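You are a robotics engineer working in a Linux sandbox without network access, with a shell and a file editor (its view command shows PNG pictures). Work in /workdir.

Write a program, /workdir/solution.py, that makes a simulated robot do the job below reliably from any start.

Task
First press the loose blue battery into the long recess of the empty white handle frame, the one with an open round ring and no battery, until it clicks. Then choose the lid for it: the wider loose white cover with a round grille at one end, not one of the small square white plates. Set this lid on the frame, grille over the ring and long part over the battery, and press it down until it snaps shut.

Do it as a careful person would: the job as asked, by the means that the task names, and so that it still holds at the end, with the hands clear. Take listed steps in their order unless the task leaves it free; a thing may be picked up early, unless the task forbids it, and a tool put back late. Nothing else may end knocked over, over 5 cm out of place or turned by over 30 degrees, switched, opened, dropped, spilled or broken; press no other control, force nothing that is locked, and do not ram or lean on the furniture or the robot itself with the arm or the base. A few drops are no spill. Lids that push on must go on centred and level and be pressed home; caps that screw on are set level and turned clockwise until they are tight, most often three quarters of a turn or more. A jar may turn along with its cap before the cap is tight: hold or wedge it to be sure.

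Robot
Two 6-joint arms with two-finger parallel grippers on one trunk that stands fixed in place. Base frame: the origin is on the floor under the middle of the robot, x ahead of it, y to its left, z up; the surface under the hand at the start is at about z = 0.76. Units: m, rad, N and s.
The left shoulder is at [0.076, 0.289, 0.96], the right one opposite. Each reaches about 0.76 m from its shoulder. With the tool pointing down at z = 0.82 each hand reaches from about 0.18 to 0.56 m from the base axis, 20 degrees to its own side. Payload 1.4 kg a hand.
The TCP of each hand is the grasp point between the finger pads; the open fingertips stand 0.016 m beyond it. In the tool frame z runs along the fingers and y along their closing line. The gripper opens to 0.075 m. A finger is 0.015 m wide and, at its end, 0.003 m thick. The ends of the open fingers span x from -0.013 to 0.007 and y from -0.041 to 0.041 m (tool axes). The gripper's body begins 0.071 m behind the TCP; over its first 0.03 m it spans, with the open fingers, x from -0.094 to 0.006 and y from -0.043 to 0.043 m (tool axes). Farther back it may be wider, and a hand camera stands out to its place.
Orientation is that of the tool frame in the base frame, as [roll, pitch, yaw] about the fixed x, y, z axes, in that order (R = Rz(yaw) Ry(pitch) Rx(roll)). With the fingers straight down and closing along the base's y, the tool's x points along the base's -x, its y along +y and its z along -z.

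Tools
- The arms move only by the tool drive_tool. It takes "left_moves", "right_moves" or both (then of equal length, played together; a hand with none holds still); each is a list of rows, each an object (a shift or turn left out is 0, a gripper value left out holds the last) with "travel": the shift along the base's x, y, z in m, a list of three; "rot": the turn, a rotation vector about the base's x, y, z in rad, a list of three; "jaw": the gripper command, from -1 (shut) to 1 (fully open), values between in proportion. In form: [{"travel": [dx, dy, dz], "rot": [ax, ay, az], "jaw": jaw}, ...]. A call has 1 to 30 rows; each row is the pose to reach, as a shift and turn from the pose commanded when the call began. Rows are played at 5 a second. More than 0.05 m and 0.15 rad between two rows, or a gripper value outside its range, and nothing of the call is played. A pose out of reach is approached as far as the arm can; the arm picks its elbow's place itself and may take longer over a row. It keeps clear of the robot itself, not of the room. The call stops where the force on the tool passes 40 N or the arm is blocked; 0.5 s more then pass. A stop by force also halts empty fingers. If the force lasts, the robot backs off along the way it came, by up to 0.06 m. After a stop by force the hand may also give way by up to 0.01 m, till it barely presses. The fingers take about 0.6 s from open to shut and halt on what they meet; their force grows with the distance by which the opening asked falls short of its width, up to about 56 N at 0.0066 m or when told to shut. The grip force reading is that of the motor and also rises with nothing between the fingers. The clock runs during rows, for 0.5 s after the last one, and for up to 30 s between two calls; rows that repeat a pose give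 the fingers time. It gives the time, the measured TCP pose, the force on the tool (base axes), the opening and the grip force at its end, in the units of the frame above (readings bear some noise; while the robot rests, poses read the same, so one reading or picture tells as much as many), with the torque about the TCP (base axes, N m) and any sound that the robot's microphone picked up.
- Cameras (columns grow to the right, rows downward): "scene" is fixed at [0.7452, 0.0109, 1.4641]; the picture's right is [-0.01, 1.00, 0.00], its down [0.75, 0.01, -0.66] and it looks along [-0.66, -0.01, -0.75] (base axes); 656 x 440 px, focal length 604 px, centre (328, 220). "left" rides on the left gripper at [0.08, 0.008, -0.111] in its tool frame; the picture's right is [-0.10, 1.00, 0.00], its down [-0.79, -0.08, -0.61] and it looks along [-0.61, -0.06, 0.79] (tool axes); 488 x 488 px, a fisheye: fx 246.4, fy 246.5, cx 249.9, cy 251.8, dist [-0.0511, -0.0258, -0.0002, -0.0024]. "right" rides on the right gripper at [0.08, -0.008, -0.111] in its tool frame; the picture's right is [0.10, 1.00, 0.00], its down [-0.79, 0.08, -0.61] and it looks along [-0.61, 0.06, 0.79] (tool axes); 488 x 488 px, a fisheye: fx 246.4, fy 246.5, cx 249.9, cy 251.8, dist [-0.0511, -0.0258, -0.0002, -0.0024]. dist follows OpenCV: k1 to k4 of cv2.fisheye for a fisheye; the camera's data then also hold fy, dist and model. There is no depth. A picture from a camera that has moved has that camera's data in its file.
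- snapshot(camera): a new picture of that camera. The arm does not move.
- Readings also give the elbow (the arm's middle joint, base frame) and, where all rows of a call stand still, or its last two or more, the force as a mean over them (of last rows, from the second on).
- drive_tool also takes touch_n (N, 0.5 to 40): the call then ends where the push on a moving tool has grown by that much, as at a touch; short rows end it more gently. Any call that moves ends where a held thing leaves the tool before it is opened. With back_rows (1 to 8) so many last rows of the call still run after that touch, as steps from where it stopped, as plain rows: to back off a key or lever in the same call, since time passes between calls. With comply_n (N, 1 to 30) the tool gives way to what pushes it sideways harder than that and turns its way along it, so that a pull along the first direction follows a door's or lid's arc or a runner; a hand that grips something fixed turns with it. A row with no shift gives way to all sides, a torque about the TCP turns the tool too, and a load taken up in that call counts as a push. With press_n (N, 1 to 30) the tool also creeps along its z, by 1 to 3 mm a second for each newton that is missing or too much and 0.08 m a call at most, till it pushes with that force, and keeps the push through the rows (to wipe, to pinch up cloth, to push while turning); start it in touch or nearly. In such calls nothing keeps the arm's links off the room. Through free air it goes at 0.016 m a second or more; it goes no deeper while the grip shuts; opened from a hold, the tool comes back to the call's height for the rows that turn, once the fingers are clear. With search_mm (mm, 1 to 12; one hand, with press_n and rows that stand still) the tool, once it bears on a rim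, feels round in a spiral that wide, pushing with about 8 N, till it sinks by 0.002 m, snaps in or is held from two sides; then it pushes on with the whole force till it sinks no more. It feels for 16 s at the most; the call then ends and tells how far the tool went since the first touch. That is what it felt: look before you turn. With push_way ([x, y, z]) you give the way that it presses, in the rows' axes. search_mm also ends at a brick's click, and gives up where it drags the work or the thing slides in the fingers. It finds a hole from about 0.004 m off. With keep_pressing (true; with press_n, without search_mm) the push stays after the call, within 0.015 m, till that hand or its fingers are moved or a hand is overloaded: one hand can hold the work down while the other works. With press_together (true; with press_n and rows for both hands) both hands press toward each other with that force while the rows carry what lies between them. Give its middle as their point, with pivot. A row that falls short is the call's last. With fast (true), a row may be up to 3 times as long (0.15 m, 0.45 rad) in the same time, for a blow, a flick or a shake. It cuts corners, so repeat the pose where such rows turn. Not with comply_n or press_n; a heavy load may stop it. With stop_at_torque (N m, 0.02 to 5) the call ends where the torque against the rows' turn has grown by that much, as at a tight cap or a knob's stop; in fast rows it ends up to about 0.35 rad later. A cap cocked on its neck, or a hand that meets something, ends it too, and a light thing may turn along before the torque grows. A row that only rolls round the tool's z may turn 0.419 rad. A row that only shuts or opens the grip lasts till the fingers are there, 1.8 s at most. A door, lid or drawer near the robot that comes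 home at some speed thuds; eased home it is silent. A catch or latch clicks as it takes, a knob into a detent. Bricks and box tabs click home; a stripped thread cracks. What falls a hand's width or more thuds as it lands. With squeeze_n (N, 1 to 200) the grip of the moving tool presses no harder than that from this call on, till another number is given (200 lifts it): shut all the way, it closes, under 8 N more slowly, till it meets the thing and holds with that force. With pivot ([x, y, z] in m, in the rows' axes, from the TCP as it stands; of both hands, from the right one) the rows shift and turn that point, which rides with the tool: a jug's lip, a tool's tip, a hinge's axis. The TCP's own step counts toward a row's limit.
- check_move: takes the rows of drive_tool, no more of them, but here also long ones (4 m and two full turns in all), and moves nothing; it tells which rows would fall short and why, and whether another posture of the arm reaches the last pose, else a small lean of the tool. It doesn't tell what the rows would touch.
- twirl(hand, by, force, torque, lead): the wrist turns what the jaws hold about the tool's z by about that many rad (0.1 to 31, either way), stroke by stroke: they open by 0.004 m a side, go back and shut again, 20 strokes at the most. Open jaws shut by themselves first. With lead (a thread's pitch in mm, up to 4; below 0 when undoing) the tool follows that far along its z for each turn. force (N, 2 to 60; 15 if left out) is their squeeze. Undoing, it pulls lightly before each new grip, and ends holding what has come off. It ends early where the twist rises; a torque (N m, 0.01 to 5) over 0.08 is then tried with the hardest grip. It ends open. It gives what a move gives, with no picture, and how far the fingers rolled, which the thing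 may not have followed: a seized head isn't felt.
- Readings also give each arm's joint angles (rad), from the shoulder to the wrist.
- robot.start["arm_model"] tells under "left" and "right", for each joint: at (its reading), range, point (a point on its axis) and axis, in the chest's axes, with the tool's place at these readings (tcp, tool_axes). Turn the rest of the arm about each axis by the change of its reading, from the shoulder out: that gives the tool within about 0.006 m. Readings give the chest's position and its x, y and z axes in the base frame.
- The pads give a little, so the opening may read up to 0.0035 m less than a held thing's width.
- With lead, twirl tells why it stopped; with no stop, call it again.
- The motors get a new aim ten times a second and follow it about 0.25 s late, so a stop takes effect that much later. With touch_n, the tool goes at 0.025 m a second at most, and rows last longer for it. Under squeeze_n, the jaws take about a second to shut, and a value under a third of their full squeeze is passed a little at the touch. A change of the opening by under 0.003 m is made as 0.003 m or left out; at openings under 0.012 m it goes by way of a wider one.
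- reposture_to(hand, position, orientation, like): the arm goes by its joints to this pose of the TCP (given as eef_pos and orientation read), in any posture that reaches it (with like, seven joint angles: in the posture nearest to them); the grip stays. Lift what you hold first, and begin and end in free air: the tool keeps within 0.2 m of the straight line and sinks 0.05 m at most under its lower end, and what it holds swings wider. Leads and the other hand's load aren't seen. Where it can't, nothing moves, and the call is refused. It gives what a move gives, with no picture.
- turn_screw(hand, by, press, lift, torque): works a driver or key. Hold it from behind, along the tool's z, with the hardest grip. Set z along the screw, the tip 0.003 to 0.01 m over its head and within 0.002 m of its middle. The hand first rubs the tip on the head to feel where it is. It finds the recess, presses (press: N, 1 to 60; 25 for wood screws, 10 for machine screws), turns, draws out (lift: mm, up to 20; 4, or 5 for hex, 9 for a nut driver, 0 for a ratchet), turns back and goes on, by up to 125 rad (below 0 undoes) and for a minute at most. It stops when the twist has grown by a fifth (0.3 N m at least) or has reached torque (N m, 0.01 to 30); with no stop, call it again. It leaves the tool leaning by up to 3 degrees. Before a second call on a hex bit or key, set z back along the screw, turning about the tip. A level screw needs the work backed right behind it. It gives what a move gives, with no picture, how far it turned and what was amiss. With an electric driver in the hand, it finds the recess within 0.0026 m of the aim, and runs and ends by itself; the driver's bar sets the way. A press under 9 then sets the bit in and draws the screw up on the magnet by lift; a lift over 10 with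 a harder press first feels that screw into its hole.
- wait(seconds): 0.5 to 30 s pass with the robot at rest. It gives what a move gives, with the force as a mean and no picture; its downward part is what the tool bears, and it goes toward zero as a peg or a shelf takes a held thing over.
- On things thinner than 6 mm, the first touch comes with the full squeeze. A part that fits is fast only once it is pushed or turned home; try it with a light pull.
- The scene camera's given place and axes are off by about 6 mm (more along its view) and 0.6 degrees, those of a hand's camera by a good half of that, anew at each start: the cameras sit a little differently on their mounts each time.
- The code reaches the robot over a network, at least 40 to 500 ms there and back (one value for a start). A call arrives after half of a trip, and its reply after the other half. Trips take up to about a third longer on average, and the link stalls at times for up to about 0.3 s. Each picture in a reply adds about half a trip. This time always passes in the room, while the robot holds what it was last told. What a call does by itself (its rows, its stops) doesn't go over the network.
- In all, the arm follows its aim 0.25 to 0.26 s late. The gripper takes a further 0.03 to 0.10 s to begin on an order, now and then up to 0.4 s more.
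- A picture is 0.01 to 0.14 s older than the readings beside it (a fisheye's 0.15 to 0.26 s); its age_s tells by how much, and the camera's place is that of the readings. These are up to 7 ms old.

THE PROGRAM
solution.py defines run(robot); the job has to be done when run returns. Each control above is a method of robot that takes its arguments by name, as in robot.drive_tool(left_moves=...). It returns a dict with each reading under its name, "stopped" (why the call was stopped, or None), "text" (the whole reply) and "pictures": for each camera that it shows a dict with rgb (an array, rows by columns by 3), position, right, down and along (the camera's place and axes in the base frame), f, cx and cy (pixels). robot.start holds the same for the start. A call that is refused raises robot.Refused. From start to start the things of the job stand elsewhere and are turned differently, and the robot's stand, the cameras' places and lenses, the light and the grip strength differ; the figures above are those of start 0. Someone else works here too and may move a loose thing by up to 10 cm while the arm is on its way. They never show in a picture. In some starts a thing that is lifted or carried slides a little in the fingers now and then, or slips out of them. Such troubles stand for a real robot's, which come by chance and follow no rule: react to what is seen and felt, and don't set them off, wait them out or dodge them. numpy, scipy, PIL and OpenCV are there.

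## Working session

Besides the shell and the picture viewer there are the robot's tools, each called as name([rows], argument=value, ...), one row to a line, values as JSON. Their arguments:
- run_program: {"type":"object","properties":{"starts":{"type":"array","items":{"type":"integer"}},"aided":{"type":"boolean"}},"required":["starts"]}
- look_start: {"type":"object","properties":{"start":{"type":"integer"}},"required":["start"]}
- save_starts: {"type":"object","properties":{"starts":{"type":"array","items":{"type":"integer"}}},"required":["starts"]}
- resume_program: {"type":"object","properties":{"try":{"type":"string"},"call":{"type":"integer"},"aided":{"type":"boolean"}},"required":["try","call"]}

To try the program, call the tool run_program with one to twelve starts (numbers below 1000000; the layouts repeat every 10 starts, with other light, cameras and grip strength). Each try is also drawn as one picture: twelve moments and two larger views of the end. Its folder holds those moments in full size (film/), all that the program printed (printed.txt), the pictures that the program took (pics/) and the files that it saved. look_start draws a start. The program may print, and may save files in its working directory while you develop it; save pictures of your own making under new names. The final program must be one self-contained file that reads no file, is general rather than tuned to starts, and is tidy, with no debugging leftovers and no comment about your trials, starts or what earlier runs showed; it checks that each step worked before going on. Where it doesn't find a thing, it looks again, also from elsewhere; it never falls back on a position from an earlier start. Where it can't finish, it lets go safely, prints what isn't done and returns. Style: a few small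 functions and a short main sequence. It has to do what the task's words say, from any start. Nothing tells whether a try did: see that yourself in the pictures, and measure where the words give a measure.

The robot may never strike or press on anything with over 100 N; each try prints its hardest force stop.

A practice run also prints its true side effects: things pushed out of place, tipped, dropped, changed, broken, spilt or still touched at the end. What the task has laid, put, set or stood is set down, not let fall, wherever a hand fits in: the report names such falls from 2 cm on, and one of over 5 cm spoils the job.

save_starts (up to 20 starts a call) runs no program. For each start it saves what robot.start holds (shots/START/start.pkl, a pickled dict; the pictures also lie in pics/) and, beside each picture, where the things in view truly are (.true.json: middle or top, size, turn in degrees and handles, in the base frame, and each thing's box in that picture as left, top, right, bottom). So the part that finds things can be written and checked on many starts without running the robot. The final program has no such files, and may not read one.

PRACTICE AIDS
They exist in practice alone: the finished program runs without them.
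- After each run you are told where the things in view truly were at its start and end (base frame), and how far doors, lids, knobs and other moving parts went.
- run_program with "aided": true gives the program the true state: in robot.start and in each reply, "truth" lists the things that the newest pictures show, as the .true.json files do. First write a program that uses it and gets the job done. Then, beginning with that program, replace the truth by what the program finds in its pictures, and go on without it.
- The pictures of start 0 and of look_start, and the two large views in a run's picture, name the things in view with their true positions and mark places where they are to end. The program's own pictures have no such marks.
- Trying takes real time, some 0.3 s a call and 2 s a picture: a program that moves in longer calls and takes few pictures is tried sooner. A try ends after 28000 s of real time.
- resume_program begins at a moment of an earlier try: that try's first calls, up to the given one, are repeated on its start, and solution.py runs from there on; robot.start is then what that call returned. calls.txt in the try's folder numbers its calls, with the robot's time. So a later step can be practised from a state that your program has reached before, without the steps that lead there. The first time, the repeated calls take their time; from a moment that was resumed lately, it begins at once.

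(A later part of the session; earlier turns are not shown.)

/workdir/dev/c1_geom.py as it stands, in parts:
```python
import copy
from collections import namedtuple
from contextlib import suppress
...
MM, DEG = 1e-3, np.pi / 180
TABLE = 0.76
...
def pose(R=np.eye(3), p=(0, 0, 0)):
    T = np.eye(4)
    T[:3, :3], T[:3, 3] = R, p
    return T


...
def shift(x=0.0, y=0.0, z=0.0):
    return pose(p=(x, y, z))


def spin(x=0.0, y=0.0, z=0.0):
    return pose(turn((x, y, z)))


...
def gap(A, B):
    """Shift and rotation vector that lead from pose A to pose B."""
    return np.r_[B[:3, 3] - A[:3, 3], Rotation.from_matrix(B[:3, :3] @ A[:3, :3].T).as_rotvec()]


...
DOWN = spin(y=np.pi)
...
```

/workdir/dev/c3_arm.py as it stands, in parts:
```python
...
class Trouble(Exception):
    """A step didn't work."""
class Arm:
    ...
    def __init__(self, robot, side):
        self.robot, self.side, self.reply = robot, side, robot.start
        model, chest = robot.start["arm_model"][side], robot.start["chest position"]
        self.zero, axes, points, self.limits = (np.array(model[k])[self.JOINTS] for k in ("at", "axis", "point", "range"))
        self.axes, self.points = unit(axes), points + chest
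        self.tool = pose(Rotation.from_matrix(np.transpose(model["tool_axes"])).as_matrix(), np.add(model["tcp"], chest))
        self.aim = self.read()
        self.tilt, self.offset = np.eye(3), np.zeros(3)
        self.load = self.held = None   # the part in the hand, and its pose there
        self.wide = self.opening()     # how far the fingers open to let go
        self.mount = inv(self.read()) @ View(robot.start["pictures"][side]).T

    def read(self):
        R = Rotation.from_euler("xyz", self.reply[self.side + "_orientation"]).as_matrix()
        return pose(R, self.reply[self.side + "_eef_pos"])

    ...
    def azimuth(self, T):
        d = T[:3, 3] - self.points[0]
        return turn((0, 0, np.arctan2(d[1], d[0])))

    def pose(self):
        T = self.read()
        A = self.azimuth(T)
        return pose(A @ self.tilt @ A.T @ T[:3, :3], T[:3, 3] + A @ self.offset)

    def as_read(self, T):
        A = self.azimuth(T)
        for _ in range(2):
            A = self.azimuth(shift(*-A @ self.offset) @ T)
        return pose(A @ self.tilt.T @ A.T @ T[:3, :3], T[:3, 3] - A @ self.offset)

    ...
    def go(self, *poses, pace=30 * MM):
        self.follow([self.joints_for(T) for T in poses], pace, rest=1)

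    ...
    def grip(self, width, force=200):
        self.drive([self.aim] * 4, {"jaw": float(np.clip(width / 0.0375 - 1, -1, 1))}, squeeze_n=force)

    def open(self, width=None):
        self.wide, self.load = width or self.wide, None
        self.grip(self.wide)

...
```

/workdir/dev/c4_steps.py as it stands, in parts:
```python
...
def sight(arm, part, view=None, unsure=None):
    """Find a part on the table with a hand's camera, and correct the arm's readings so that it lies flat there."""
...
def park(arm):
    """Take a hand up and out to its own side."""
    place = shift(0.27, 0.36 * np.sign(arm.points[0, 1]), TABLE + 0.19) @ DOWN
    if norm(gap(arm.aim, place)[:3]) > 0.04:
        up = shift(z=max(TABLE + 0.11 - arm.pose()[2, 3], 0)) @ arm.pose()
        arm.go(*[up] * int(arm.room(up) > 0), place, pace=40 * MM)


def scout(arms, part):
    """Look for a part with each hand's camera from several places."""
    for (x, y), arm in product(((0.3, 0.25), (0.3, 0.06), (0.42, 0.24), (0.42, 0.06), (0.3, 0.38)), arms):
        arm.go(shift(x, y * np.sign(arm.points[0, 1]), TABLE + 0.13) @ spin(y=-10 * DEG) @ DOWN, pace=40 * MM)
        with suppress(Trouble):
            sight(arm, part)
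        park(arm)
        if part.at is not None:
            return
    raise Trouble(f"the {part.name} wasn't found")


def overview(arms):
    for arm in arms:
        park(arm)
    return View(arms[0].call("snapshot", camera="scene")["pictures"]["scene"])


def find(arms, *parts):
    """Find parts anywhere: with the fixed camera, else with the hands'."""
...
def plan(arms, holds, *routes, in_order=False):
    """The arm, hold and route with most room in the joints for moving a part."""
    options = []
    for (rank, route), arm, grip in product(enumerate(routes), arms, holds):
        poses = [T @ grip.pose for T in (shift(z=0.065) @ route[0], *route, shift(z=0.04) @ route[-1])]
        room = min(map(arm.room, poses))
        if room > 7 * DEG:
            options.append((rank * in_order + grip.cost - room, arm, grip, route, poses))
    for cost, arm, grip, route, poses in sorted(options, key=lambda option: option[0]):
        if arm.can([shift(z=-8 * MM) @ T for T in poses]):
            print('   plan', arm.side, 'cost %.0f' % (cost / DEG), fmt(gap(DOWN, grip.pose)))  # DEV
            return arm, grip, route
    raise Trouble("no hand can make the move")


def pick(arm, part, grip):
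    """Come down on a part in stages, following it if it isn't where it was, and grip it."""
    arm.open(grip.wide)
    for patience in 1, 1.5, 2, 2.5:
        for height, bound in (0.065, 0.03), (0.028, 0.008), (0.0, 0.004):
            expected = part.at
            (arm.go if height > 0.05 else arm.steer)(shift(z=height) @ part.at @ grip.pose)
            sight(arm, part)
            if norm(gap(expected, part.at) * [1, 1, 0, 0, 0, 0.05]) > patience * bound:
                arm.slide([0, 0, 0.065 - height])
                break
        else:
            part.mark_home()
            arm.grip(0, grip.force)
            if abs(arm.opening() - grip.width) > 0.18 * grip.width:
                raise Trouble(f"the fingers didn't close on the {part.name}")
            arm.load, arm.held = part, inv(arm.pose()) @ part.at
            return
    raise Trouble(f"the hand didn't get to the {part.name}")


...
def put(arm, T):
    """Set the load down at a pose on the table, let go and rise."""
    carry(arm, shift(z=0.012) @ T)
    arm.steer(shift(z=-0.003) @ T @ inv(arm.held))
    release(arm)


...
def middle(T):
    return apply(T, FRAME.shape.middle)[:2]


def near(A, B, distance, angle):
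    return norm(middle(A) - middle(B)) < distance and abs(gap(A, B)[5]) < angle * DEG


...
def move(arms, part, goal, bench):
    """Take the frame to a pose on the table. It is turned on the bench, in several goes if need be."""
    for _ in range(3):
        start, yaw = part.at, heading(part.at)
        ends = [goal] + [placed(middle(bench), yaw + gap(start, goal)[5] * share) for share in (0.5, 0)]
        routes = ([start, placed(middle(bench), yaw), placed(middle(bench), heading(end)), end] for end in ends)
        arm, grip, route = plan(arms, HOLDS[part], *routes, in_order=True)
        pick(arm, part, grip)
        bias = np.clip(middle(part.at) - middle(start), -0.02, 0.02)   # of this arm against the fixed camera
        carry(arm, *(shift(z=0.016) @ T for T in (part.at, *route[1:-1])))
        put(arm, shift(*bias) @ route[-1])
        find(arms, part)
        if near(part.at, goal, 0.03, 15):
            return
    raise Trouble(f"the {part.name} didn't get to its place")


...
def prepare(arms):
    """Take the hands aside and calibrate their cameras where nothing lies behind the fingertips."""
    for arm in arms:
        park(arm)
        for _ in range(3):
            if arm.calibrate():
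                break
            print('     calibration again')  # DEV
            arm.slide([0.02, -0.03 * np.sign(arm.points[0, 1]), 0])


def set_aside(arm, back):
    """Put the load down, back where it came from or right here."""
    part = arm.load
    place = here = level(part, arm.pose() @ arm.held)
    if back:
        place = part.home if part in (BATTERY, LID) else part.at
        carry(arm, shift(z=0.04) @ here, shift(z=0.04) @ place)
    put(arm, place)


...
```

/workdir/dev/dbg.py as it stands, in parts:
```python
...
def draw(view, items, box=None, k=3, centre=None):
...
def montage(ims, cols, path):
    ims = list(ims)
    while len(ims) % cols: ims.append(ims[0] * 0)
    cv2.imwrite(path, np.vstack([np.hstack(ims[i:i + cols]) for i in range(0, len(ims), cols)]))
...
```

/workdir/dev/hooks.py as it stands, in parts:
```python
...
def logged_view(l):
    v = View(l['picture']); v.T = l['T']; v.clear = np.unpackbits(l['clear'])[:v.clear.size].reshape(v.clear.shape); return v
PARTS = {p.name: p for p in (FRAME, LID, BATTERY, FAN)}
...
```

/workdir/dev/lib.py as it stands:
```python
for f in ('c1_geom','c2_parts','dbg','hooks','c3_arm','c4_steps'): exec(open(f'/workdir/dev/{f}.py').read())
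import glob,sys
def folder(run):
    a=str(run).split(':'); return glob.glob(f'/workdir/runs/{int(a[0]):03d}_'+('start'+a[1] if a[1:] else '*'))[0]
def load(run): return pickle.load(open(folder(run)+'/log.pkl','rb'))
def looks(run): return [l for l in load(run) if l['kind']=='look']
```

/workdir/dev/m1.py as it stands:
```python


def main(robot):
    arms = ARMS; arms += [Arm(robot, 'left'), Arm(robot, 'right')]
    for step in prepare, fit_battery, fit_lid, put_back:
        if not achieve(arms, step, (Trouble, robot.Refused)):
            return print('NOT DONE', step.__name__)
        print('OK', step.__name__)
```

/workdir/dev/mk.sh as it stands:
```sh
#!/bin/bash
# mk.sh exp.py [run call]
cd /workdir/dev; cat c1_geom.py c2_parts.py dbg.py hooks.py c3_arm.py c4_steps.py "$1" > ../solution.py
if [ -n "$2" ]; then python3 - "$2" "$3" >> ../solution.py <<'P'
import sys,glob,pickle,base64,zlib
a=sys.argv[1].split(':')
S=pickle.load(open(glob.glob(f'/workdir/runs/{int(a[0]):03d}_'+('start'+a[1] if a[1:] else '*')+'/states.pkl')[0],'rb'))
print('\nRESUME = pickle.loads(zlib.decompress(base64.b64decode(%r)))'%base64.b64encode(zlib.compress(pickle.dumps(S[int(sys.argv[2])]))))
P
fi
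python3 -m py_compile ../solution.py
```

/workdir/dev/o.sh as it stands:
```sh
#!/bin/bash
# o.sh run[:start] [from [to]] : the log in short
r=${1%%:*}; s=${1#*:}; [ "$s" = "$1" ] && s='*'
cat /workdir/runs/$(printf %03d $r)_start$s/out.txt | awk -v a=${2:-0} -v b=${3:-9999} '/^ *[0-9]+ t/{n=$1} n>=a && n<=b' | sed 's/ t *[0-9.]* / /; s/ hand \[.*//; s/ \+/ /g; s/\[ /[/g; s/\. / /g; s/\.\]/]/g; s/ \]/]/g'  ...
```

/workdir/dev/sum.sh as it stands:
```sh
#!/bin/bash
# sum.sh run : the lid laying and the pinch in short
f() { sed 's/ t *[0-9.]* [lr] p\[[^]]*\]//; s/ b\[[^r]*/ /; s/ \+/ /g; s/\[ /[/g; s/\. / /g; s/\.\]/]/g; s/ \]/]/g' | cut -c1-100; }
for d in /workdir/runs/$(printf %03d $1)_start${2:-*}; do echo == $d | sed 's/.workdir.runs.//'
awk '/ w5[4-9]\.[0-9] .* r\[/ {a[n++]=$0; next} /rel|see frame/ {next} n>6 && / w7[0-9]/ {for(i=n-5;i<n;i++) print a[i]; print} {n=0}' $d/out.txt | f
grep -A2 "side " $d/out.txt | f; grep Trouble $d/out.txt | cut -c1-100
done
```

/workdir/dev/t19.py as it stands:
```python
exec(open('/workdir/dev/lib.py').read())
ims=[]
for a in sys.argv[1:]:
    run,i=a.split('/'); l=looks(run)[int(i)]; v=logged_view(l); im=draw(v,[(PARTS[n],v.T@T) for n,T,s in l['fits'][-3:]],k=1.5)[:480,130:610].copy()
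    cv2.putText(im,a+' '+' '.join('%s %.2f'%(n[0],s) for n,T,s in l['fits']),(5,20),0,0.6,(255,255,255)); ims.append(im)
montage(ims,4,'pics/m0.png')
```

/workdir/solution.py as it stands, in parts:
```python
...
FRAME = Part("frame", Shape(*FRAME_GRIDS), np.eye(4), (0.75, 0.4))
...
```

```bash
cd /workdir; python3 - <<'E'
import re
s=open('dev/c3_arm.py').read()
s=s.replace("""        self.tilt, self.offset = np.eye(3), np.zeros(3)
""","""        self.out = np.sign(self.points[0, 1])   # the sign of y on this arm's own side
        self.stand, self.tilt, self.offset = np.eye(4), np.eye(3), np.zeros(3)   # corrections to the readings
        self.misses = Counter()        # how often each hold has failed
""")
s=s.replace("        return pose(A @ self.tilt @ A.T @ T[:3, :3], T[:3, 3] + A @ self.offset)","        return self.stand @ pose(A @ self.tilt @ A.T @ T[:3, :3], T[:3, 3] + A @ self.offset)")
s=s.replace("""    def as_read(self, T):
        A = self.azimuth(T)
""","""    def as_read(self, T):
        T = inv(self.stand) @ T
        A = self.azimuth(T)
""")
s=s.replace("""        T = self.read()
        A = self.azimuth(T)
        self.tilt, self.offset = A.T""","""        T, true = self.read(), inv(self.stand) @ true
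        A = self.azimuth(T)
        self.tilt, self.offset = A.T""")
open('dev/c3_arm.py','w').write(s)
s=open('dev/c1_geom.py').read()
s=s.replace("from collections import namedtuple","from collections import Counter, namedtuple")
open('dev/c1_geom.py','w').write(s)

s=open('dev/c4_steps.py').read()
s=s.replace("0.36 * np.sign(arm.points[0, 1])","0.36 * arm.out").replace("if norm(gap(arm.aim, place)[:3]) > 0.04:","if norm(gap(arm.pose(), place)[:3]) > 0.04:")
s=s.replace("-0.03 * np.sign(arm.points[0, 1])","-0.03 * arm.out")
old=s[s.index("def scout"):s.index("def overview")]
new='''def peer(arm, part, x, y):
    """Whether a part is seen with the hand high above a spot on the table."""
    with suppress(Trouble):
        arm.go(shift(x, y, TABLE + 0.13) @ spin(y=-10 * DEG) @ DOWN, pace=40 * MM)
        sight(arm, part)
        return True
    return False


def scout(arms, part):
    """Look for a part with each hand's camera from several places."""
    for (x, y), arm in product(((0.3, 0.25), (0.3, 0.06), (0.42, 0.24), (0.42, 0.06), (0.3, 0.38)), arms):
        seen = peer(arm, part, x, y * arm.out)
        park(arm)
        if seen:
            return
    raise Trouble(f"the {part.name} wasn't found")


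'''
s=s.replace(old,new)
s=s.replace('''def set_aside(arm, back):''','''def survey(arms):
    """Make both arms agree with the fixed camera on where the frame lies."""
    find(arms, FRAME)
    common = FRAME.at
    for arm in arms:
        FRAME.at, (x, y) = common, middle(common)
        if peer(arm, FRAME, np.clip(x + 0.04, 0.29, 0.4), arm.out * max(arm.out * y, 0)):
            arm.stand = shift(*middle(common) - middle(FRAME.at)) @ arm.stand
        park(arm)
    find(arms, FRAME)
    if not near(FRAME.at, common, 0.01, 5):
        raise Trouble("the frame has been moved")


def set_aside(arm, back):''')
s=s.replace('''        bias = np.clip(middle(part.at) - middle(start), -0.02, 0.02)   # of this arm against the fixed camera
''','').replace("put(arm, shift(*bias) @ route[-1])","put(arm, route[-1])")
s=s.replace("options.append((rank * in_order + grip.cost - room, arm, grip, route, poses))","cost = rank * in_order + grip.cost + 20 * DEG * arm.misses[grip.pose.tobytes()] - room\n            options.append((cost, arm, grip, route, poses))")
s=s.replace('''    arm.open(grip.wide)
    for patience''','''    arm.misses[grip.pose.tobytes()] += 1
    arm.open(grip.wide)
    for patience''')
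s=s.replace('''            arm.load, arm.held = part, inv(arm.pose()) @ part.at
''','''            arm.load, arm.held = part, inv(arm.pose()) @ part.at
            arm.misses[grip.pose.tobytes()] -= 1
''')
open('dev/c4_steps.py','w').write(s)
s=open('dev/m1.py').read().replace("prepare, fit_battery","prepare, survey, fit_battery"); open('dev/m1.py','w').write(s)
E
bash dev/mk.sh m1.py; grep -n "points\[0, 1\]" solution.py
```

```text
446:        self.out = np.sign(self.points[0, 1])   # the sign of y on this arm's own side
```

run_program(starts=[42,41,48,49,50,51], aided=true)

```text
start 42: the program ran to its end; ended at 51 s after 123 calls; force stops 0; side effects: none; picture: runs/065_start42/film.png
truly, at the start (base frame, m): handle frame middle [0.217, -0.07, 0.771], turned 9.0 degrees; rear shell middle [0.387, -0.15, 0.779], turned 90.0 degrees; battery cell middle [0.335, 0.22, 0.769], turned 90.0 degrees; fan rotor middle [0.588, -0.372, 0.793], turned to 0.0 degrees (shut 0.0, open 360.0); motor housing middle [0.588, -0.372, 0.773], turned -135.0 degrees; screw tray middle [0.619, 0.078, 0.773], turned 94.0 degrees; screw tray middle [0.638, 0.165, 0.773], turned 96.0 degrees
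truly, at the end (base frame, m): handle frame middle [0.217, -0.07, 0.771], turned 9.0 degrees; battery cell middle [0.335, 0.22, 0.769], turned 90.0 degrees; vane wheel middle [0.438, 0.52, 0.783], turned to 0.0 degrees (shut 0.0, open 360.0); rear shell middle [0.387, -0.15, 0.779], turned 90.0 degrees; air speed tester middle [0.497, 0.558, 0.778], turned 90.0 degrees; fan rotor middle [0.588, -0.372, 0.793], turned to 0.0 degrees (shut 0.0, open 360.0); motor housing middle [0.588, -0.372, 0.773], turned -135.0 degrees; driver bit middle [0.623, 0.365, 0.778], turned to 0.0 degrees (shut 0.0, open 360.0); cooling plate middle [0.669, -0.401, 0.762], turned 82.0 degrees; screw tray middle [0.638, 0.165, 0.773], turned 96.0 degrees; driver lever middle [0.719, 0.397, 0.802], turned to -0.0 degrees (shut 0.0, open 7.0)
truly, parts that move: fan rotor turns from 0 (shut) to 360 (open) degrees: 0 at the start, 0 to 0 on the way, 0 at the end; vane wheel turns from 0 (shut) to 360 (open) degrees: 0 at the start, 0 to 0 on the way, 0 at the end; driver bit turns from 0 (shut) to 360 (open) degrees: 0 at the start, 0 to 0 on the way, 0 at the end; driver lever turns from 0 (shut) to 7 (open) degrees: -0 at the start, -0 to -0 on the way, -0 at the end
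OK prepare
OK survey
Trouble: no hand can make the move.
Trouble: no hand can make the move.
Trouble: no hand can make the move.
Trouble: no hand can make the move.
Trouble: no hand can make the move.
Trouble: no hand can make the move.
Trouble: no hand can make the move.
Trouble: no hand can make the move.
Trouble: no hand can make the move.
Trouble: no hand can make the move.
NOT DONE fit_battery

start 41: the program ran to its end; ended at 283 s after 162 calls; force stops 0; side effects: none; picture: runs/065_start41/film.png
truly, at the start (base frame, m): handle frame middle [0.275, 0.013, 0.771], turned -50.0 degrees; battery cell middle [0.385, 0.17, 0.769], turned 90.0 degrees; rear shell middle [0.437, -0.2, 0.779], turned 90.0 degrees; vane wheel middle [0.488, 0.47, 0.783], turned to 0.0 degrees (shut 0.0, open 360.0); screw tray middle [0.669, 0.028, 0.773], turned 94.0 degrees; screw tray middle [0.688, 0.115, 0.773], turned 96.0 degrees
truly, at the end (base frame, m): handle frame middle [0.283, 0.024, 0.771], turned -47.0 degrees; rear shell middle [0.284, 0.024, 0.784], turned -47.0 degrees; air speed tester middle [0.547, 0.508, 0.778], turned 90.0 degrees; cell charger plug middle [0.488, 0.66, 0.83], turned 90.0 degrees; fan rotor middle [0.638, -0.422, 0.793], turned to 0.0 degrees (shut 0.0, open 360.0); motor housing middle [0.638, -0.422, 0.773], turned -135.0 degrees; driver bit middle [0.673, 0.315, 0.778], turned to 0.0 degrees (shut 0.0, open 360.0)
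truly, parts that move: vane wheel turns from 0 (shut) to 360 (open) degrees: 0 at the start, 0 to 0 on the way, 0 at the end; fan rotor turns from 0 (shut) to 360 (open) degrees: 0 at the start, 0 to 0 on the way, 0 at the end; fan button slides from 0 (shut) to 1 (open) mm: -0 at the start, -0 to -0 on the way, -0 at the end; fan rotor turns from 0 (shut) to 360 (open) degrees: 0 at the start, 0 to 0 on the way, 0 at the end; fan rotor turns from 0 (shut) to 360 (open) degrees: 0 at the start, 0 to 0 on the way, 0 at the end; driver bit turns from 0 (shut) to 360 (open) degrees: 0 at the start, 0 to 0 on the way, 0 at the end
OK prepare
OK survey
OK fit_battery
OK fit_lid
OK put_back

start 48: the program ran to its end; ended at 432 s after 257 calls; force stops 0; side effects: none; picture: runs/065_start48/film.png
truly, at the start (base frame, m): handle frame middle [0.363, 0.073, 0.771], turned 64.0 degrees; battery cell middle [0.385, 0.22, 0.769], turned 90.0 degrees; rear shell middle [0.437, -0.15, 0.779], turned 90.0 degrees; screw tray middle [0.669, 0.079, 0.773], turned 94.0 degrees; screw tray middle [0.688, 0.165, 0.773], turned 96.0 degrees; vane wheel middle [0.488, 0.52, 0.783], turned to 0.0 degrees (shut 0.0, open 360.0)
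truly, at the end (base frame, m): handle frame middle [0.358, 0.011, 0.771], turned 88.0 degrees; rear shell middle [0.349, -0.001, 0.788], turned 87.0 degrees; battery cell middle [0.393, 0.009, 0.771], turned 86.0 degrees; fan rotor middle [0.638, -0.372, 0.793], turned to 0.0 degrees (shut 0.0, open 360.0); vane wheel middle [0.488, 0.52, 0.783], turned to 0.0 degrees (shut 0.0, open 360.0); motor housing middle [0.638, -0.372, 0.773], turned -135.0 degrees
truly, parts that move: vane wheel turns from 0 (shut) to 360 (open) degrees: 0 at the start, 0 to 0 on the way, 0 at the end; fan rotor turns from 0 (shut) to 360 (open) degrees: 0 at the start, 0 to 0 on the way, 0 at the end; fan rotor turns from 0 (shut) to 360 (open) degrees: 0 at the start, 0 to 0 on the way, 0 at the end; fan rotor turns from 0 (shut) to 360 (open) degrees: 0 at the start, 0 to 0 on the way, 0 at the end; driver bit turns from 0 (shut) to 360 (open) degrees: 0 at the start, 0 to 0 on the way, 0 at the end; fan button slides from 0 (shut) to 1 (open) mm: -0 at the start, -0 to -0 on the way, -0 at the end
OK prepare
OK survey
OK fit_battery
Trouble: the lid didn't snap.
Trouble: the covered frame isn't seen.
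Trouble: the covered frame isn't seen.
Trouble: the covered frame isn't seen.
Trouble: the covered frame wasn't found.
Trouble: the left hand doesn't reach [0.27 0.36 0.95].
Trouble: the left hand doesn't reach [0.27 0.36 0.95].
Trouble: the left hand doesn't reach [0.27 0.36 0.95].
Trouble: the left hand doesn't reach [0.27 0.36 0.95].
Trouble: the left hand doesn't reach [0.27 0.36 0.95].
NOT DONE fit_lid

start 49: the program ran to its end; ended at 264 s after 136 calls; force stops 0; side effects: none; picture: runs/065_start49/film.png
truly, at the start (base frame, m): handle frame middle [0.328, -0.012, 0.771], turned 27.0 degrees; battery cell middle [0.335, 0.17, 0.769], turned 90.0 degrees; rear shell middle [0.387, -0.2, 0.779], turned 90.0 degrees; screw tray middle [0.619, 0.028, 0.773], turned 94.0 degrees; screw tray middle [0.638, 0.115, 0.773], turned 96.0 degrees; vane wheel middle [0.438, 0.47, 0.783], turned to 0.0 degrees (shut 0.0, open 360.0)
truly, at the end (base frame, m): handle frame middle [0.328, -0.011, 0.771], turned 29.0 degrees; motor plug middle [0.535, -0.379, 0.763], turned -130.0 degrees; air speed tester middle [0.497, 0.508, 0.778], turned 90.0 degrees; motor lead middle [0.555, -0.392, 0.775]; fan rotor middle [0.588, -0.422, 0.793], turned to 0.0 degrees (shut 0.0, open 360.0); motor housing middle [0.588, -0.422, 0.773], turned -135.0 degrees; driver bit middle [0.623, 0.315, 0.778], turned to 0.0 degrees (shut 0.0, open 360.0); rear shell middle [0.327, -0.009, 0.784], turned 29.0 degrees; cell charger cord middle [0.484, 0.7, 0.769]
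truly, parts that move: vane wheel turns from 0 (shut) to 360 (open) degrees: 0 at the start, 0 to 0 on the way, 0 at the end; fan rotor turns from 0 (shut) to 360 (open) degrees: 0 at the start, 0 to 0 on the way, 0 at the end; driver bit turns from 0 (shut) to 360 (open) degrees: 0 at the start, 0 to 0 on the way, 0 at the end; fan rotor turns from 0 (shut) to 360 (open) degrees: 0 at the start, 0 to 0 on the way, 0 at the end; fan rotor turns from 0 (shut) to 360 (open) degrees: 0 at the start, 0 to 0 on the way, 0 at the end; fan button slides from 0 (shut) to 1 (open) mm: -0 at the start, -0 to -0 on the way, -0 at the end
OK prepare
OK survey
OK fit_battery
OK fit_lid
OK put_back

start 50: the program ran to its end; ended at 288 s after 157 calls; force stops 0; side effects: none; picture: runs/065_start50/film.png
truly, at the start (base frame, m): handle frame middle [0.338, -0.043, 0.771], turned -103.0 degrees; rear shell middle [0.387, -0.2, 0.779], turned 90.0 degrees; battery cell middle [0.335, 0.17, 0.769], turned 90.0 degrees; screw tray middle [0.619, 0.028, 0.773], turned 94.0 degrees; fan rotor middle [0.588, -0.422, 0.793], turned to 0.0 degrees (shut 0.0, open 360.0); screw tray middle [0.638, 0.115, 0.773], turned 96.0 degrees; motor housing middle [0.588, -0.422, 0.773], turned -135.0 degrees
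truly, at the end (base frame, m): handle frame middle [0.342, -0.04, 0.771], turned -102.0 degrees; motor lead middle [0.555, -0.392, 0.775]; air speed tester middle [0.497, 0.508, 0.778], turned 90.0 degrees; fan rotor middle [0.588, -0.422, 0.793], turned to 0.0 degrees (shut 0.0, open 360.0); motor housing middle [0.588, -0.422, 0.773], turned -135.0 degrees; fan button middle [0.352, -0.059, 0.769], slid to -0.0 (shut 0.0, open 0.001); rear shell middle [0.344, -0.04, 0.784], turned -102.0 degrees; driver bit middle [0.623, 0.315, 0.778], turned to 0.0 degrees (shut 0.0, open 360.0); cooling plate lead middle [0.637, -0.43, 0.764]; cooling plate middle [0.669, -0.451, 0.762], turned 82.0 degrees
truly, parts that move: fan rotor turns from 0 (shut) to 360 (open) degrees: 0 at the start, 0 to 0 on the way, 0 at the end; vane wheel turns from 0 (shut) to 360 (open) degrees: 0 at the start, 0 to 0 on the way, 0 at the end; driver bit turns from 0 (shut) to 360 (open) degrees: 0 at the start, 0 to 0 on the way, 0 at the end; fan rotor turns from 0 (shut) to 360 (open) degrees: 0 at the start, 0 to 0 on the way, 0 at the end; fan rotor turns from 0 (shut) to 360 (open) degrees: 0 at the start, 0 to 0 on the way, 0 at the end; driver lever turns from 0 (shut) to 7 (open) degrees: -0 at the start, -0 to -0 on the way, -0 at the end; fan button slides from 0 (shut) to 1 (open) mm: -0 at the start, -0 to -0 on the way, -0 at the end
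OK prepare
OK survey
OK fit_battery
OK fit_lid
OK put_back

start 51: the program ran to its end; ended at 457 s after 226 calls; force stops 0; side effects: none; picture: runs/065_start51/film.png
truly, at the start (base frame, m): handle frame middle [0.275, 0.013, 0.771], turned -50.0 degrees; battery cell middle [0.385, 0.17, 0.769], turned 90.0 degrees; rear shell middle [0.437, -0.2, 0.779], turned 90.0 degrees
truly, at the end (base frame, m): handle frame middle [0.282, 0.02, 0.771], turned -46.0 degrees; vane wheel middle [0.488, 0.47, 0.783], turned to 0.0 degrees (shut 0.0, open 360.0); rear shell middle [0.283, 0.021, 0.784], turned -46.0 degrees; air speed tester middle [0.547, 0.508, 0.778], turned 90.0 degrees; motor lead middle [0.605, -0.392, 0.775]; cell charger plug middle [0.488, 0.66, 0.83], turned 90.0 degrees; fan rotor middle [0.638, -0.422, 0.793], turned to 0.0 degrees (shut 0.0, open 360.0); motor housing middle [0.638, -0.422, 0.773], turned -135.0 degrees; driver bit middle [0.673, 0.315, 0.778], turned to 0.0 degrees (shut 0.0, open 360.0)
truly, parts that move: vane wheel turns from 0 (shut) to 360 (open) degrees: 0 at the start, 0 to 0 on the way, 0 at the end; fan rotor turns from 0 (shut) to 360 (open) degrees: 0 at the start, 0 to 0 on the way, 0 at the end; fan rotor turns from 0 (shut) to 360 (open) degrees: 0 at the start, 0 to 0 on the way, 0 at the end; fan rotor turns from 0 (shut) to 360 (open) degrees: 0 at the start, 0 to 0 on the way, 0 at the end; fan button slides from 0 (shut) to 1 (open) mm: -0 at the start, -0 to -0 on the way, -0 at the end; driver bit turns from 0 (shut) to 360 (open) degrees: 0 at the start, 0 to 0 on the way, 0 at the end
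OK prepare
OK survey
OK fit_battery
Trouble: the left arm was stopped: stopped in row 8 (left hand): the held thing left the tool; the commanded pose is now the measured one.
Trouble: the right arm was stopped: stopped in row 15 (right hand): the held thing left the tool; the commanded pose is now the measured one.
OK fit_lid
OK put_back
```

```bash
cd /workdir; dev/o.sh 65:42 0 16 | head -22; bash dev/sum.sh 65 48 | head -12; awk '/lid didn.t snap/{f=1} f' runs/065_start48/out.txt | grep -v "^ *[0-9]* t" | sed 's/ \+/ /g' | cut -c1-150 | head -30
```

```text
 1 l p[270 361 952] off[-0 1 2] F[6 1 2] w74.9 F[209 -19] 99 
 3 r p[270 -364 949] off[0 -4 -1] F[3 -1 1] w74.9 F[209 -19] 99 
OK prepare
 find frame [(0.95, 0.77), (0.48, 0.34), (0.11, 0.54)] [0.18 -0.028]
 6 l p[288 5 892] off[-2 5 2] F[-3 4 -1] w74.9 F[209 -19] 99 
 see frame f0.16 #2 fix [-0.1 0.4 3.8 mm | 3.0 0.9 0.0 deg] moved [27 22.1] -1.7
 8 l p[268 361 948] off[-2 1 -2] F[-3 -1 -1] w74.9 F[209 -19] 99 
 9 r p[288 -82 889] off[-2 -3 -1] F[-1 -2 -0] w74.9 F[209 -19] 99 
 see frame f0.96 #3 fix [-0.0 -0.1 2.2 mm | -0.7 0.2 -0.0 deg] moved [20.7 5.2] 0.4
 11 r p[269 -361 949] off[-1 -1 -1] F[-3 1 -1] w74.9 F[209 -19] 99 
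 find frame [(0.96, 0.78), (0.48, 0.34), (0.12, 0.54)] [0.18 -0.028]
OK survey
 find frame [(0.97, 0.77), (0.48, 0.34), (0.11, 0.54)] [0.18 -0.028]
 find battery [(1.0, 0.98), (1.0, 0.98)] [0.315 0.216]
 find lid [(0.99, 0.91), (0.7, 0.2), (0.36, 0.06)] [0.312 -0.162]
Trouble: no hand can make the move.
 find frame [(0.96, 0.77), (0.48, 0.34), (0.11, 0.54)] [0.18 -0.028]
 find battery [(1.0, 0.98), (1.0, 0.98)] [0.315 0.216]
 find lid [(1.0, 0.91), (0.66, 0.2), (0.35, 0.05)] [0.312 -0.161]
Trouble: no hand can make the move.
 find frame [(0.97, 0.77), (0.48, 0.34), (0.12, 0.54)] [0.18 -0.028]
 find battery [(0.99, 0.98), (1.0, 0.98)] [0.315 0.216]
== 065_start48
 86 off[-3 -3 3] F[-3 -3 2] w58.9 F[293 5] 175 r[-46.7 2.4 46] y1 t23 z-9 
 87 off[-7 -3 4] F[-4 -3 2] w58.9 F[293 6] 173 r[-49.5 0.2 45] y4 t22 z-9 
 88 off[-5 -2 8] F[-4 -3 4] w58.9 F[294 6] 173 r[-52.6 0.9 41] y5 t17 z-7 
 89 off[-5 -2 12] F[-4 -4 5] w58.9 F[295 7] 172 r[-55.6 0.4 36] y6 t13 z-4 
 90 off[0 -2 13] F[-3 -4 4] w58.9 F[295 8] 172 r[-57.7 1.1 34] y6 t11 z-3 
 91 off[2 3 8] F[-2 -0 2] w74.8 F[296 5] 173 r[-57.9 3.2 25] y7 t3 z-2 
159 off[-5 -2 2] F[-3 -3 2] w58.9 F[298 13] 178 r[-36.8 8.5 46] y-2 t18 z-2 
160 off[-6 0 2] F[-3 -3 1] w58.9 F[306 14] 178 r[-36.8 9.5 46] y-2 t18 z-2 
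161 off[-5 -1 3] F[-3 -3 1] w58.9 F[306 13] 179 r[-38.7 10.2 36] y-3 t12 z-4 
162 off[-4 -0 4] F[-3 -3 2] w58.9 F[306 13] 178 r[-42.9 10.3 30] y-2 t6 z-2 
163 off[0 -0 7] F[-4 -2 3] w58.9 F[306 13] 178 r[-44.8 9.2 29] y-2 t4 z0 
Trouble: the lid didn't snap.
 find covered frame [(0.75, 0.87), (0.25, 0.14), (0.25, 0.13)] [ 0.302 -0.007]
 plan right cost -12 [ -0.0 0.0 48.5 mm | 0.0 0.0 -60.0 deg]
 see covered frame c0.87 #29 fix [ -0.9 1.5 5.4 mm | 3.5 2.2 -0.1 deg] moved [ 4.2 -9.5] -2.6
 see covered frame c0.79 #30 fix [ -0.1 0.6 -2.8 mm | 1.3 0.2 -0.0 deg] moved [-1.3 2.9] -0.6
 see covered frame c0.77 #31 fix [ 0.1 -0.6 -0.9 mm | -1.4 -0.1 -0.0 deg] moved [-2. 2.8] 0.0
 find frame [(0.95, 0.67), (0.4, 0.45), (0.43, 0.3)] [0.298 0.003]
 find lid [(0.95, 0.82), (0.71, 0.09), (0.95, 0.8)] [ 0.392 -0.158]
 plan right cost -19 [ -0.0 1.7 34.9 mm | -6.3 -6.3 -89.8 deg]
 see lid l0.99 #32 fix [ -0.3 -0.6 -2.3 mm | -2.0 1.4 0.2 deg] moved [-12.8 2.5] -2.7
 see lid l0.98 #33 fix [ 0.1 -0.4 0.6 mm | -1.2 -0.4 0.1 deg] moved [-1.1 0.9] -0.2
 see lid l0.98 #34 fix [ 0.0 -0.3 -0.1 mm | -0.8 -0.2 0.1 deg] moved [-0.2 0.5] 0.0
 see frame l0.96 l0.78 f0.95 #35 fix [ 0.2 0.2 -1.6 mm | 1.1 -1.0 0.0 deg] moved [-2.2 -6.4] -3.8
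 rel [ 15.6 -47.3 52.3 mm | -7.5 12.8 7.1 deg] hand [ 1.2 2.8 36.2 mm | -2.3 2.1 -91.2 deg]
 see frame l0.93 l0.96 f0.84 #36 fix [ 0.0 -0.0 0.4 mm | -0.0 -0.0 -0.0 deg] moved [5.3 1.4] 0.1
 rel [ 16.1 3.0 40.0 mm | 0.0 17.5 0.2 deg] hand [ 1.3 2.8 36.2 mm | -2.3 2.1 -91.2 deg]
 see frame l0.90 l0.78 f0.81 #37 fix [ 0.0 -0.0 0.4 mm | -0.0 -0.0 -0.0 deg] moved [ 0.9 -0.8] -0.3
 rel [ 11.3 1.9 34.1 mm | 0.3 17.9 0.5 deg] hand [ 1.7 1.3 34.0 mm | -2.2 2.0 -91.3 deg]
 see frame l0.94 l0.78 f0.77 #38 fix [ -0.0 -0.0 0.0 mm | -0.0 0.0 0.0 deg] moved [0.7 2.1] -0.6
 rel [ 11.8 6.1 27.3 mm | 8.0 20.7 -2.0 deg] hand [ -0.1 3.5 31.9 mm | -6.4 -6.7 -90.1 deg]
 plan left cost -19 [-108.6 -0.0 19.0 mm | 25.1 -0.0 178.2 deg]
Trouble: the covered frame isn't seen.
 see covered frame #43 fix [ 0.6 1.9 1.4 mm | 4.4 -1.4 0.0 deg] 
 find covered frame [(0.75, 0.89), (0.26, -0.31), (0.28, -0.19)] [0.309 0. ]
 plan right cost -15 [ 0.0 -0.0 48.5 mm | 0.0 0.0 150.0 deg]
 see covered frame c0.55 #44 fix [ -0.4 0.0 4.4 mm | 0.0 0.8 0.0 deg] moved [-3.7 1.8] -1.4
 see covered frame c0.63 #45 fix [ 0.1 0.3 -0.4 mm | 0.6 -0.3 0.0 deg] moved [0.9 3. ] -0.1
 see covered frame c0.71 #46 fix [ -0.3 0.3 3.4 mm | 0.6 0.8 -0.0 deg] moved [-1.8 5.6] -0.9
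Trouble: the covered frame isn't seen.
 see covered frame #49 fix [ -0.6 -0.1 -29.2 mm | -0.2 1.4 0.0 deg] 
```

```bash
cd /workdir; python3 dev/t19.py 65:48/37 65:48/38 65:48/39 65:48/40 65:48/44 65:48/46 65:48/47 65:48/49; dev/o.sh 65:48 152 159 | cut -c1-120;  dev/o.sh 65:48 76 87 | cut -c1-120; grep check_move runs/065_start42/calls.txt | head -12 | cut -c1-250
```

```text
152 r p[272 -4 834] off[-0 -0 -4] F[2 4 -0] w54.5 F[291 7] 177 r[-27.7 5.3 70] y-4 t22 z16 
 see frame l0.93 l0.96 f0.84 #36 fix [0.0 -0.0 0.4 mm | -0.0 -0.0 -0.0 deg] moved [5.3 1.4] 0.1
 rel [16.1 3.0 40.0 mm | 0.0 17.5 0.2 deg]
154 r p[279 -3 826] off[-3 -0 0] F[-1 -1 0] w58.6 F[291 7] 177 r[-32.6 3 63] y-4 t23 z8 
 see frame l0.90 l0.78 f0.81 #37 fix [0.0 -0.0 0.4 mm | -0.0 -0.0 -0.0 deg] moved [0.9 -0.8] -0.3
 rel [11.3 1.9 34.1 mm | 0.3 17.9 0.5 deg]
156 r p[279 -2 817] off[-0 2 4] F[-1 0 1] w58.9 F[290 10] 176 r[-34.8 5.2 54] y-4 t22 z0 
 see frame l0.94 l0.78 f0.77 #38 fix [-0.0 -0.0 0.0 mm | -0.0 0.0 0.0 deg] moved [0.7 2.1] -0.6
 rel [11.8 6.1 27.3 mm | 8.0 20.7 -2.0 deg]
158 r p[281 -5 810] off[-2 -4 -3] F[0 5 -1] w58.9 F[291 13] 177 r[-36.9 7.8 47] y-1 t18 z-2 
159 r p[288 -4 809] off[-5 -2 2] F[-3 -3 2] w58.9 F[298 13] 178 r[-36.8 8.5 46] y-2 t18 z-2 
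 76 r p[385 -157 840] off[-3 -1 -7] F[-0 0 -2] w54.3 F[295 -1] -179 
 77 r p[278 31 846] off[-2 -1 1] F[-0 -2 0] w54.3 F[295 -1] -179 r[-28.4 -50.4 81] y3 t17 z34 
 see frame l0.95 l0.76 f0.97 #21 fix [0.1 0.2 -2.3 mm | 1.1 -0.8 0.0 deg] moved [-0.5 -8.4] -3.3
 rel [16.5 -51.2 53.2 mm | -8.6 13.0 6.4 deg]
 79 r p[279 -13 835] off[-1 4 1] F[1 1 -0] w54.3 F[295 -1] -179 r[-28.5 2.6 70] y-5 t23 z15 
 see frame l0.90 l0.94 f0.86 #22 fix [0.0 0.0 0.4 mm | 0.0 -0.0 0.0 deg] moved [5.4 0.4] 0.1
 rel [15.6 0.6 40.4 mm | -0.2 17.8 -0.1 deg]
 81 r p[286 -12 829] off[-1 0 3] F[-2 -3 0] w58.9 F[295 -1] -179 r[-35.5 2.7 65] y-5 t23 z10 
 see frame l0.91 l0.78 f0.80 #23 fix [0.0 -0.0 0.0 mm | -0.0 -0.0 -0.0 deg] moved [-0.8 0.2] 0.1
 rel [8.1 1.6 36.6 mm | 0.1 18.0 0.2 deg]
 83 r p[284 -12 818] off[2 0 4] F[1 -0 2] w58.9 F[294 2] 180 r[-34.5 6 54] y-4 t23 z-2 
 see frame l0.93 l0.79 f0.88 #24 fix [0.0 0.0 0.0 mm | 0.0 -0.0 0.0 deg] moved [1.4 3.3] 0.3
 rel [12.4 6.0 26.7 mm | 0.3 17.9 -0.0 deg]
 85 r p[285 -9 811] off[-1 -4 4] F[-2 -3 1] w58.9 F[293 5] 178 r[-37.6 4.5 47] y-2 t23 z-9 
 86 r p[295 -10 811] off[-3 -3 3] F[-3 -3 2] w58.9 F[293 5] 175 r[-46.7 2.4 46] y1 t23 z-9 
 87 r p[297 -10 810] off[-7 -3 4] F[-4 -3 2] w58.9 F[293 6] 173 r[-49.5 0.2 45] y4 t22 z-9 
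14 21.9 s check_move
15 22.0 s check_move
16 22.1 s check_move
17 22.1 s check_move
18 22.2 s check_move
19 22.3 s check_move
20 22.4 s check_move
21 22.4 s check_move
22 22.5 s check_move
23 22.6 s check_move
25 25.0 s check_move
26 25.1 s check_move
```

View /workdir/pics/m0.png

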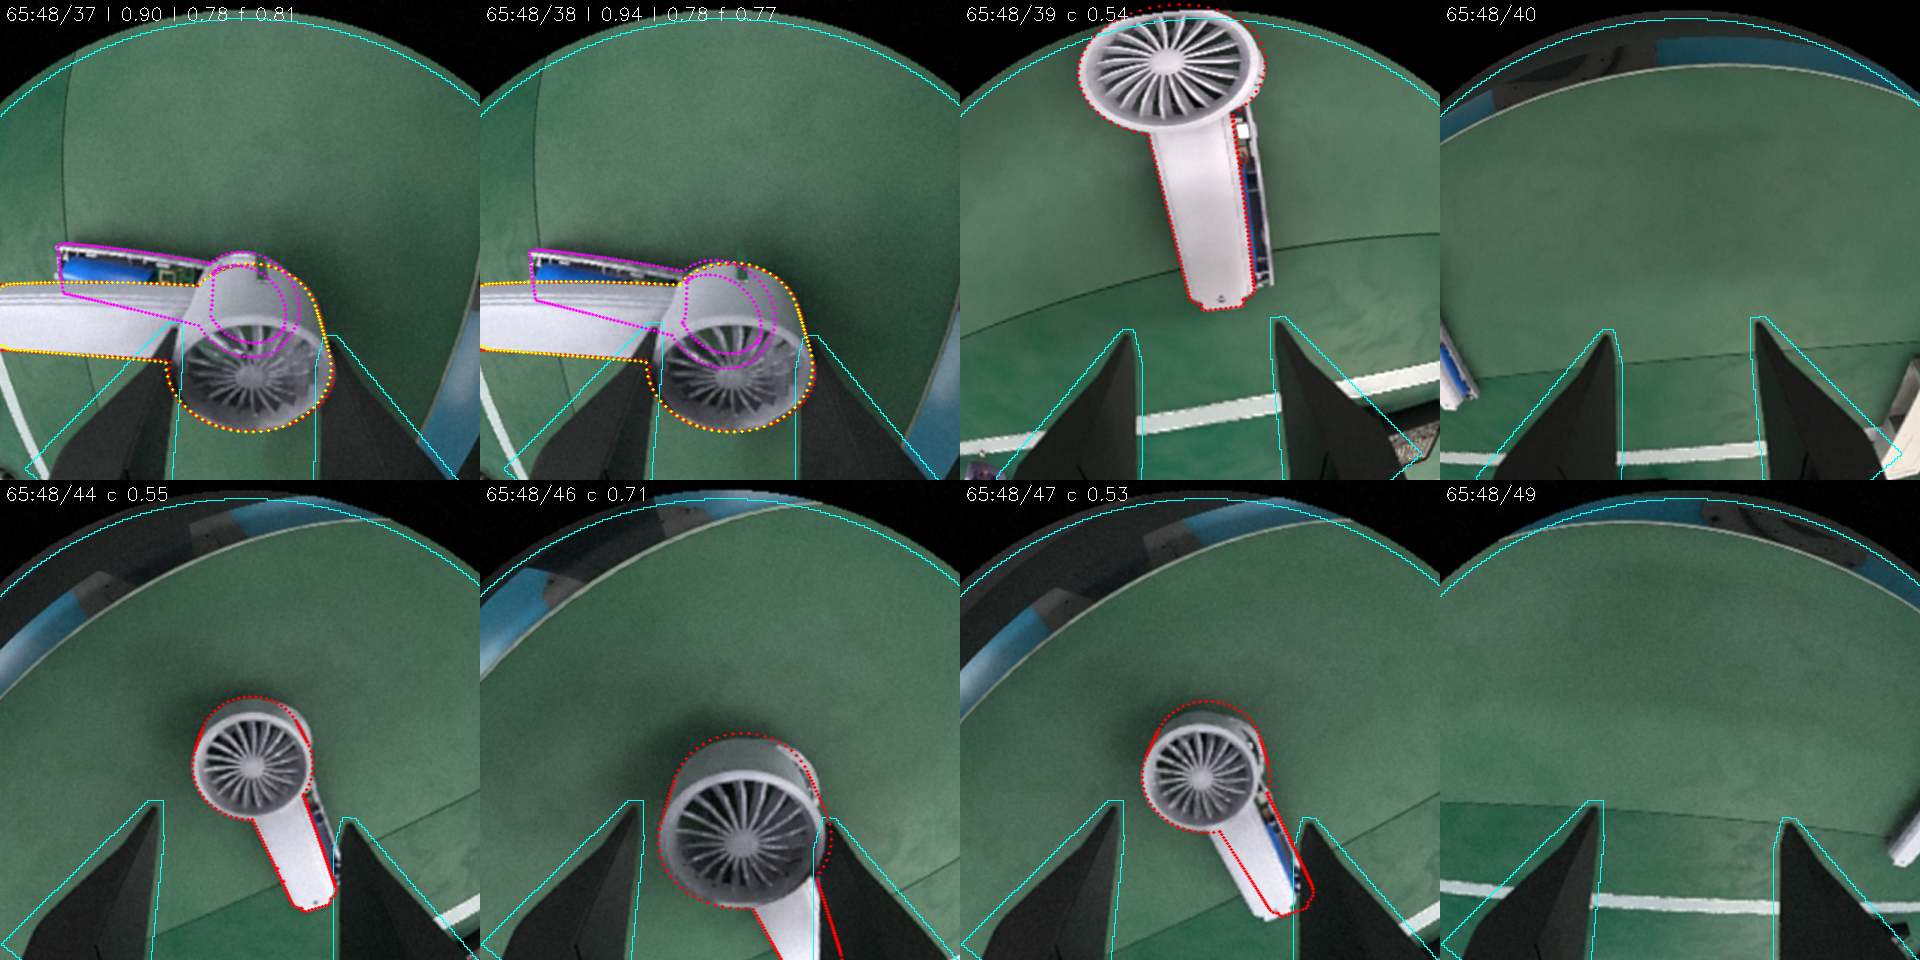

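```bash
cd /workdir; cat > dev/t26.py <<'E'
exec(open('/workdir/dev/lib.py').read())
for run in sys.argv[1:]:
    L=load(run); out=[]; on=False
    for l in L:
        if l['kind']=='drive':
            r=l['reply']; s=l['side']; w=r[s+'_grip_width']*1000; f=r[s+'_finger_force']
            if 52<w<59.5 and f>5: out.append('%.1f/%.0f'%(w,f)); on=True
            elif on and w>65: out.append('|'); on=False
        elif on and l['fits'] and l['fits'][0][0]=='lid': out.append('(%s)'%' '.join('%.2f'%f[2] for f in l['fits'][:2]))
    print(run,' '.join(out)[:330])
E
python3 dev/t26.py 65:48 65:41 65:49 65:50 65:51 64:43 64:44 64:45 64:46; python3 - <<'E'
exec(open('/workdir/dev/lib.py').read())
L=looks('65:48'); ims=[]
for i in (21,22,23):
    l=L[i]; v=logged_view(l); ims.append(draw(v,[(PARTS[n],v.T@T) for n,T,s in l['fits'][:2]],k=2.2)[250:730,130:770].copy())
montage(ims,3,'pics/m0.png')
E
```

```text
65:48 54.5/16 54.3/17 54.3/17 (0.95 0.76) 54.3/16 (0.90 0.94) 58.9/21 (0.91 0.78) 58.9/21 (0.93 0.79) 58.9/21 58.9/20 58.9/21 58.9/21 58.9/21 58.9/21 | 58.9/23 58.9/23 58.9/23 58.9/23 | 55.1/16 54.5/16 54.5/16 (0.96 0.78) 54.5/16 (0.93 0.96) 58.6/23 (0.90 0.78) 58.9/24 (0.94 0.78) 58.9/23 58.9/24 58.9/24 58.9/24 58.9/24 58.9/23 |
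65:41 54.7/16 54.6/16 58.9/22 (0.99 0.99) 58.9/22 (0.93 0.90) 58.9/22 (0.92 0.93) 58.9/22 (0.97 0.92) 58.9/23 58.9/22 58.9/22 58.9/23 58.9/22 58.9/23 | 58.9/22 58.9/23 58.9/22 58.9/23 58.9/22 |
65:49 55.3/15 54.5/16 58.9/23 (0.88 0.87) 58.9/23 (0.90 0.86) 58.9/22 (0.89 0.84) 58.9/23 (0.85 0.88) 58.9/23 58.9/23 58.9/23 58.9/23 58.9/23 58.9/23 |
65:50 55.4/15 54.7/16 59.2/24 (0.88 0.84) 59.2/25 (0.81 0.77) 59.2/24 (0.83 0.80) 59.2/24 (0.85 0.78) 59.2/24 (0.82 0.77) 59.2/24 59.2/24 59.2/24 59.2/24 59.2/24 59.2/24 | 58.8/22 58.8/22 58.8/22 58.8/21 58.8/22 |
65:51 55.3/14 54.7/16 58.7/23 (0.90 0.41) 58.7/22 (0.85 0.88) 58.7/22 (0.85 0.86) 58.7/23 (0.95 0.96) 58.7/22 58.7/23 58.7/22 58.7/23 58.7/23 58.7/23 | 58.8/23 | 54.7/16 54.7/16 58.8/22 (0.97 0.95) 58.8/23 (0.87 0.88) 58.8/22 (0.97 0.99) 58.8/23 (0.97 0.98) 58.8/24 58.8/23 58.8/23 58.8/23 58.8/23 58.8/23 | 58.8/23 58.8/23 58.8/23 58.8
64:43 54.6/16 54.6/16 54.6/16 (0.80 0.75) 54.6/17 (0.85 0.74) 58.9/23 (0.79 0.75) 58.9/23 (0.80 0.78) 58.9/23 (0.86 0.86) 58.9/22 58.9/23 58.9/23 58.9/23 58.9/23 58.9/23 |
64:44 54.4/16 54.4/18 54.1/16 (0.84 0.27) 58.5/22 (0.78 0.74) 58.5/21 (0.88 0.72) 58.5/22 (0.90 0.88) 58.5/22 (0.90 0.88) 58.5/22 58.5/22 58.5/22 58.5/22 58.5/22 58.5/21 |
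64:45 54.9/14 54.6/16 58.8/23 (0.83 0.83) 58.8/23 (0.85 0.81) 58.8/23 (0.89 0.87) 58.8/23 (0.83 0.83) 58.8/24 58.8/24 58.8/24 58.8/23 58.8/24 58.8/23 |
64:46 55.2/14 54.6/16 58.6/22 (0.81 0.34) 58.9/23 (0.94 0.96) 58.9/23 (0.97 0.98) 58.9/23 (0.90 0.93) 58.9/23 58.9/23 58.9/23 58.9/22 58.9/24 58.9/23 |
```

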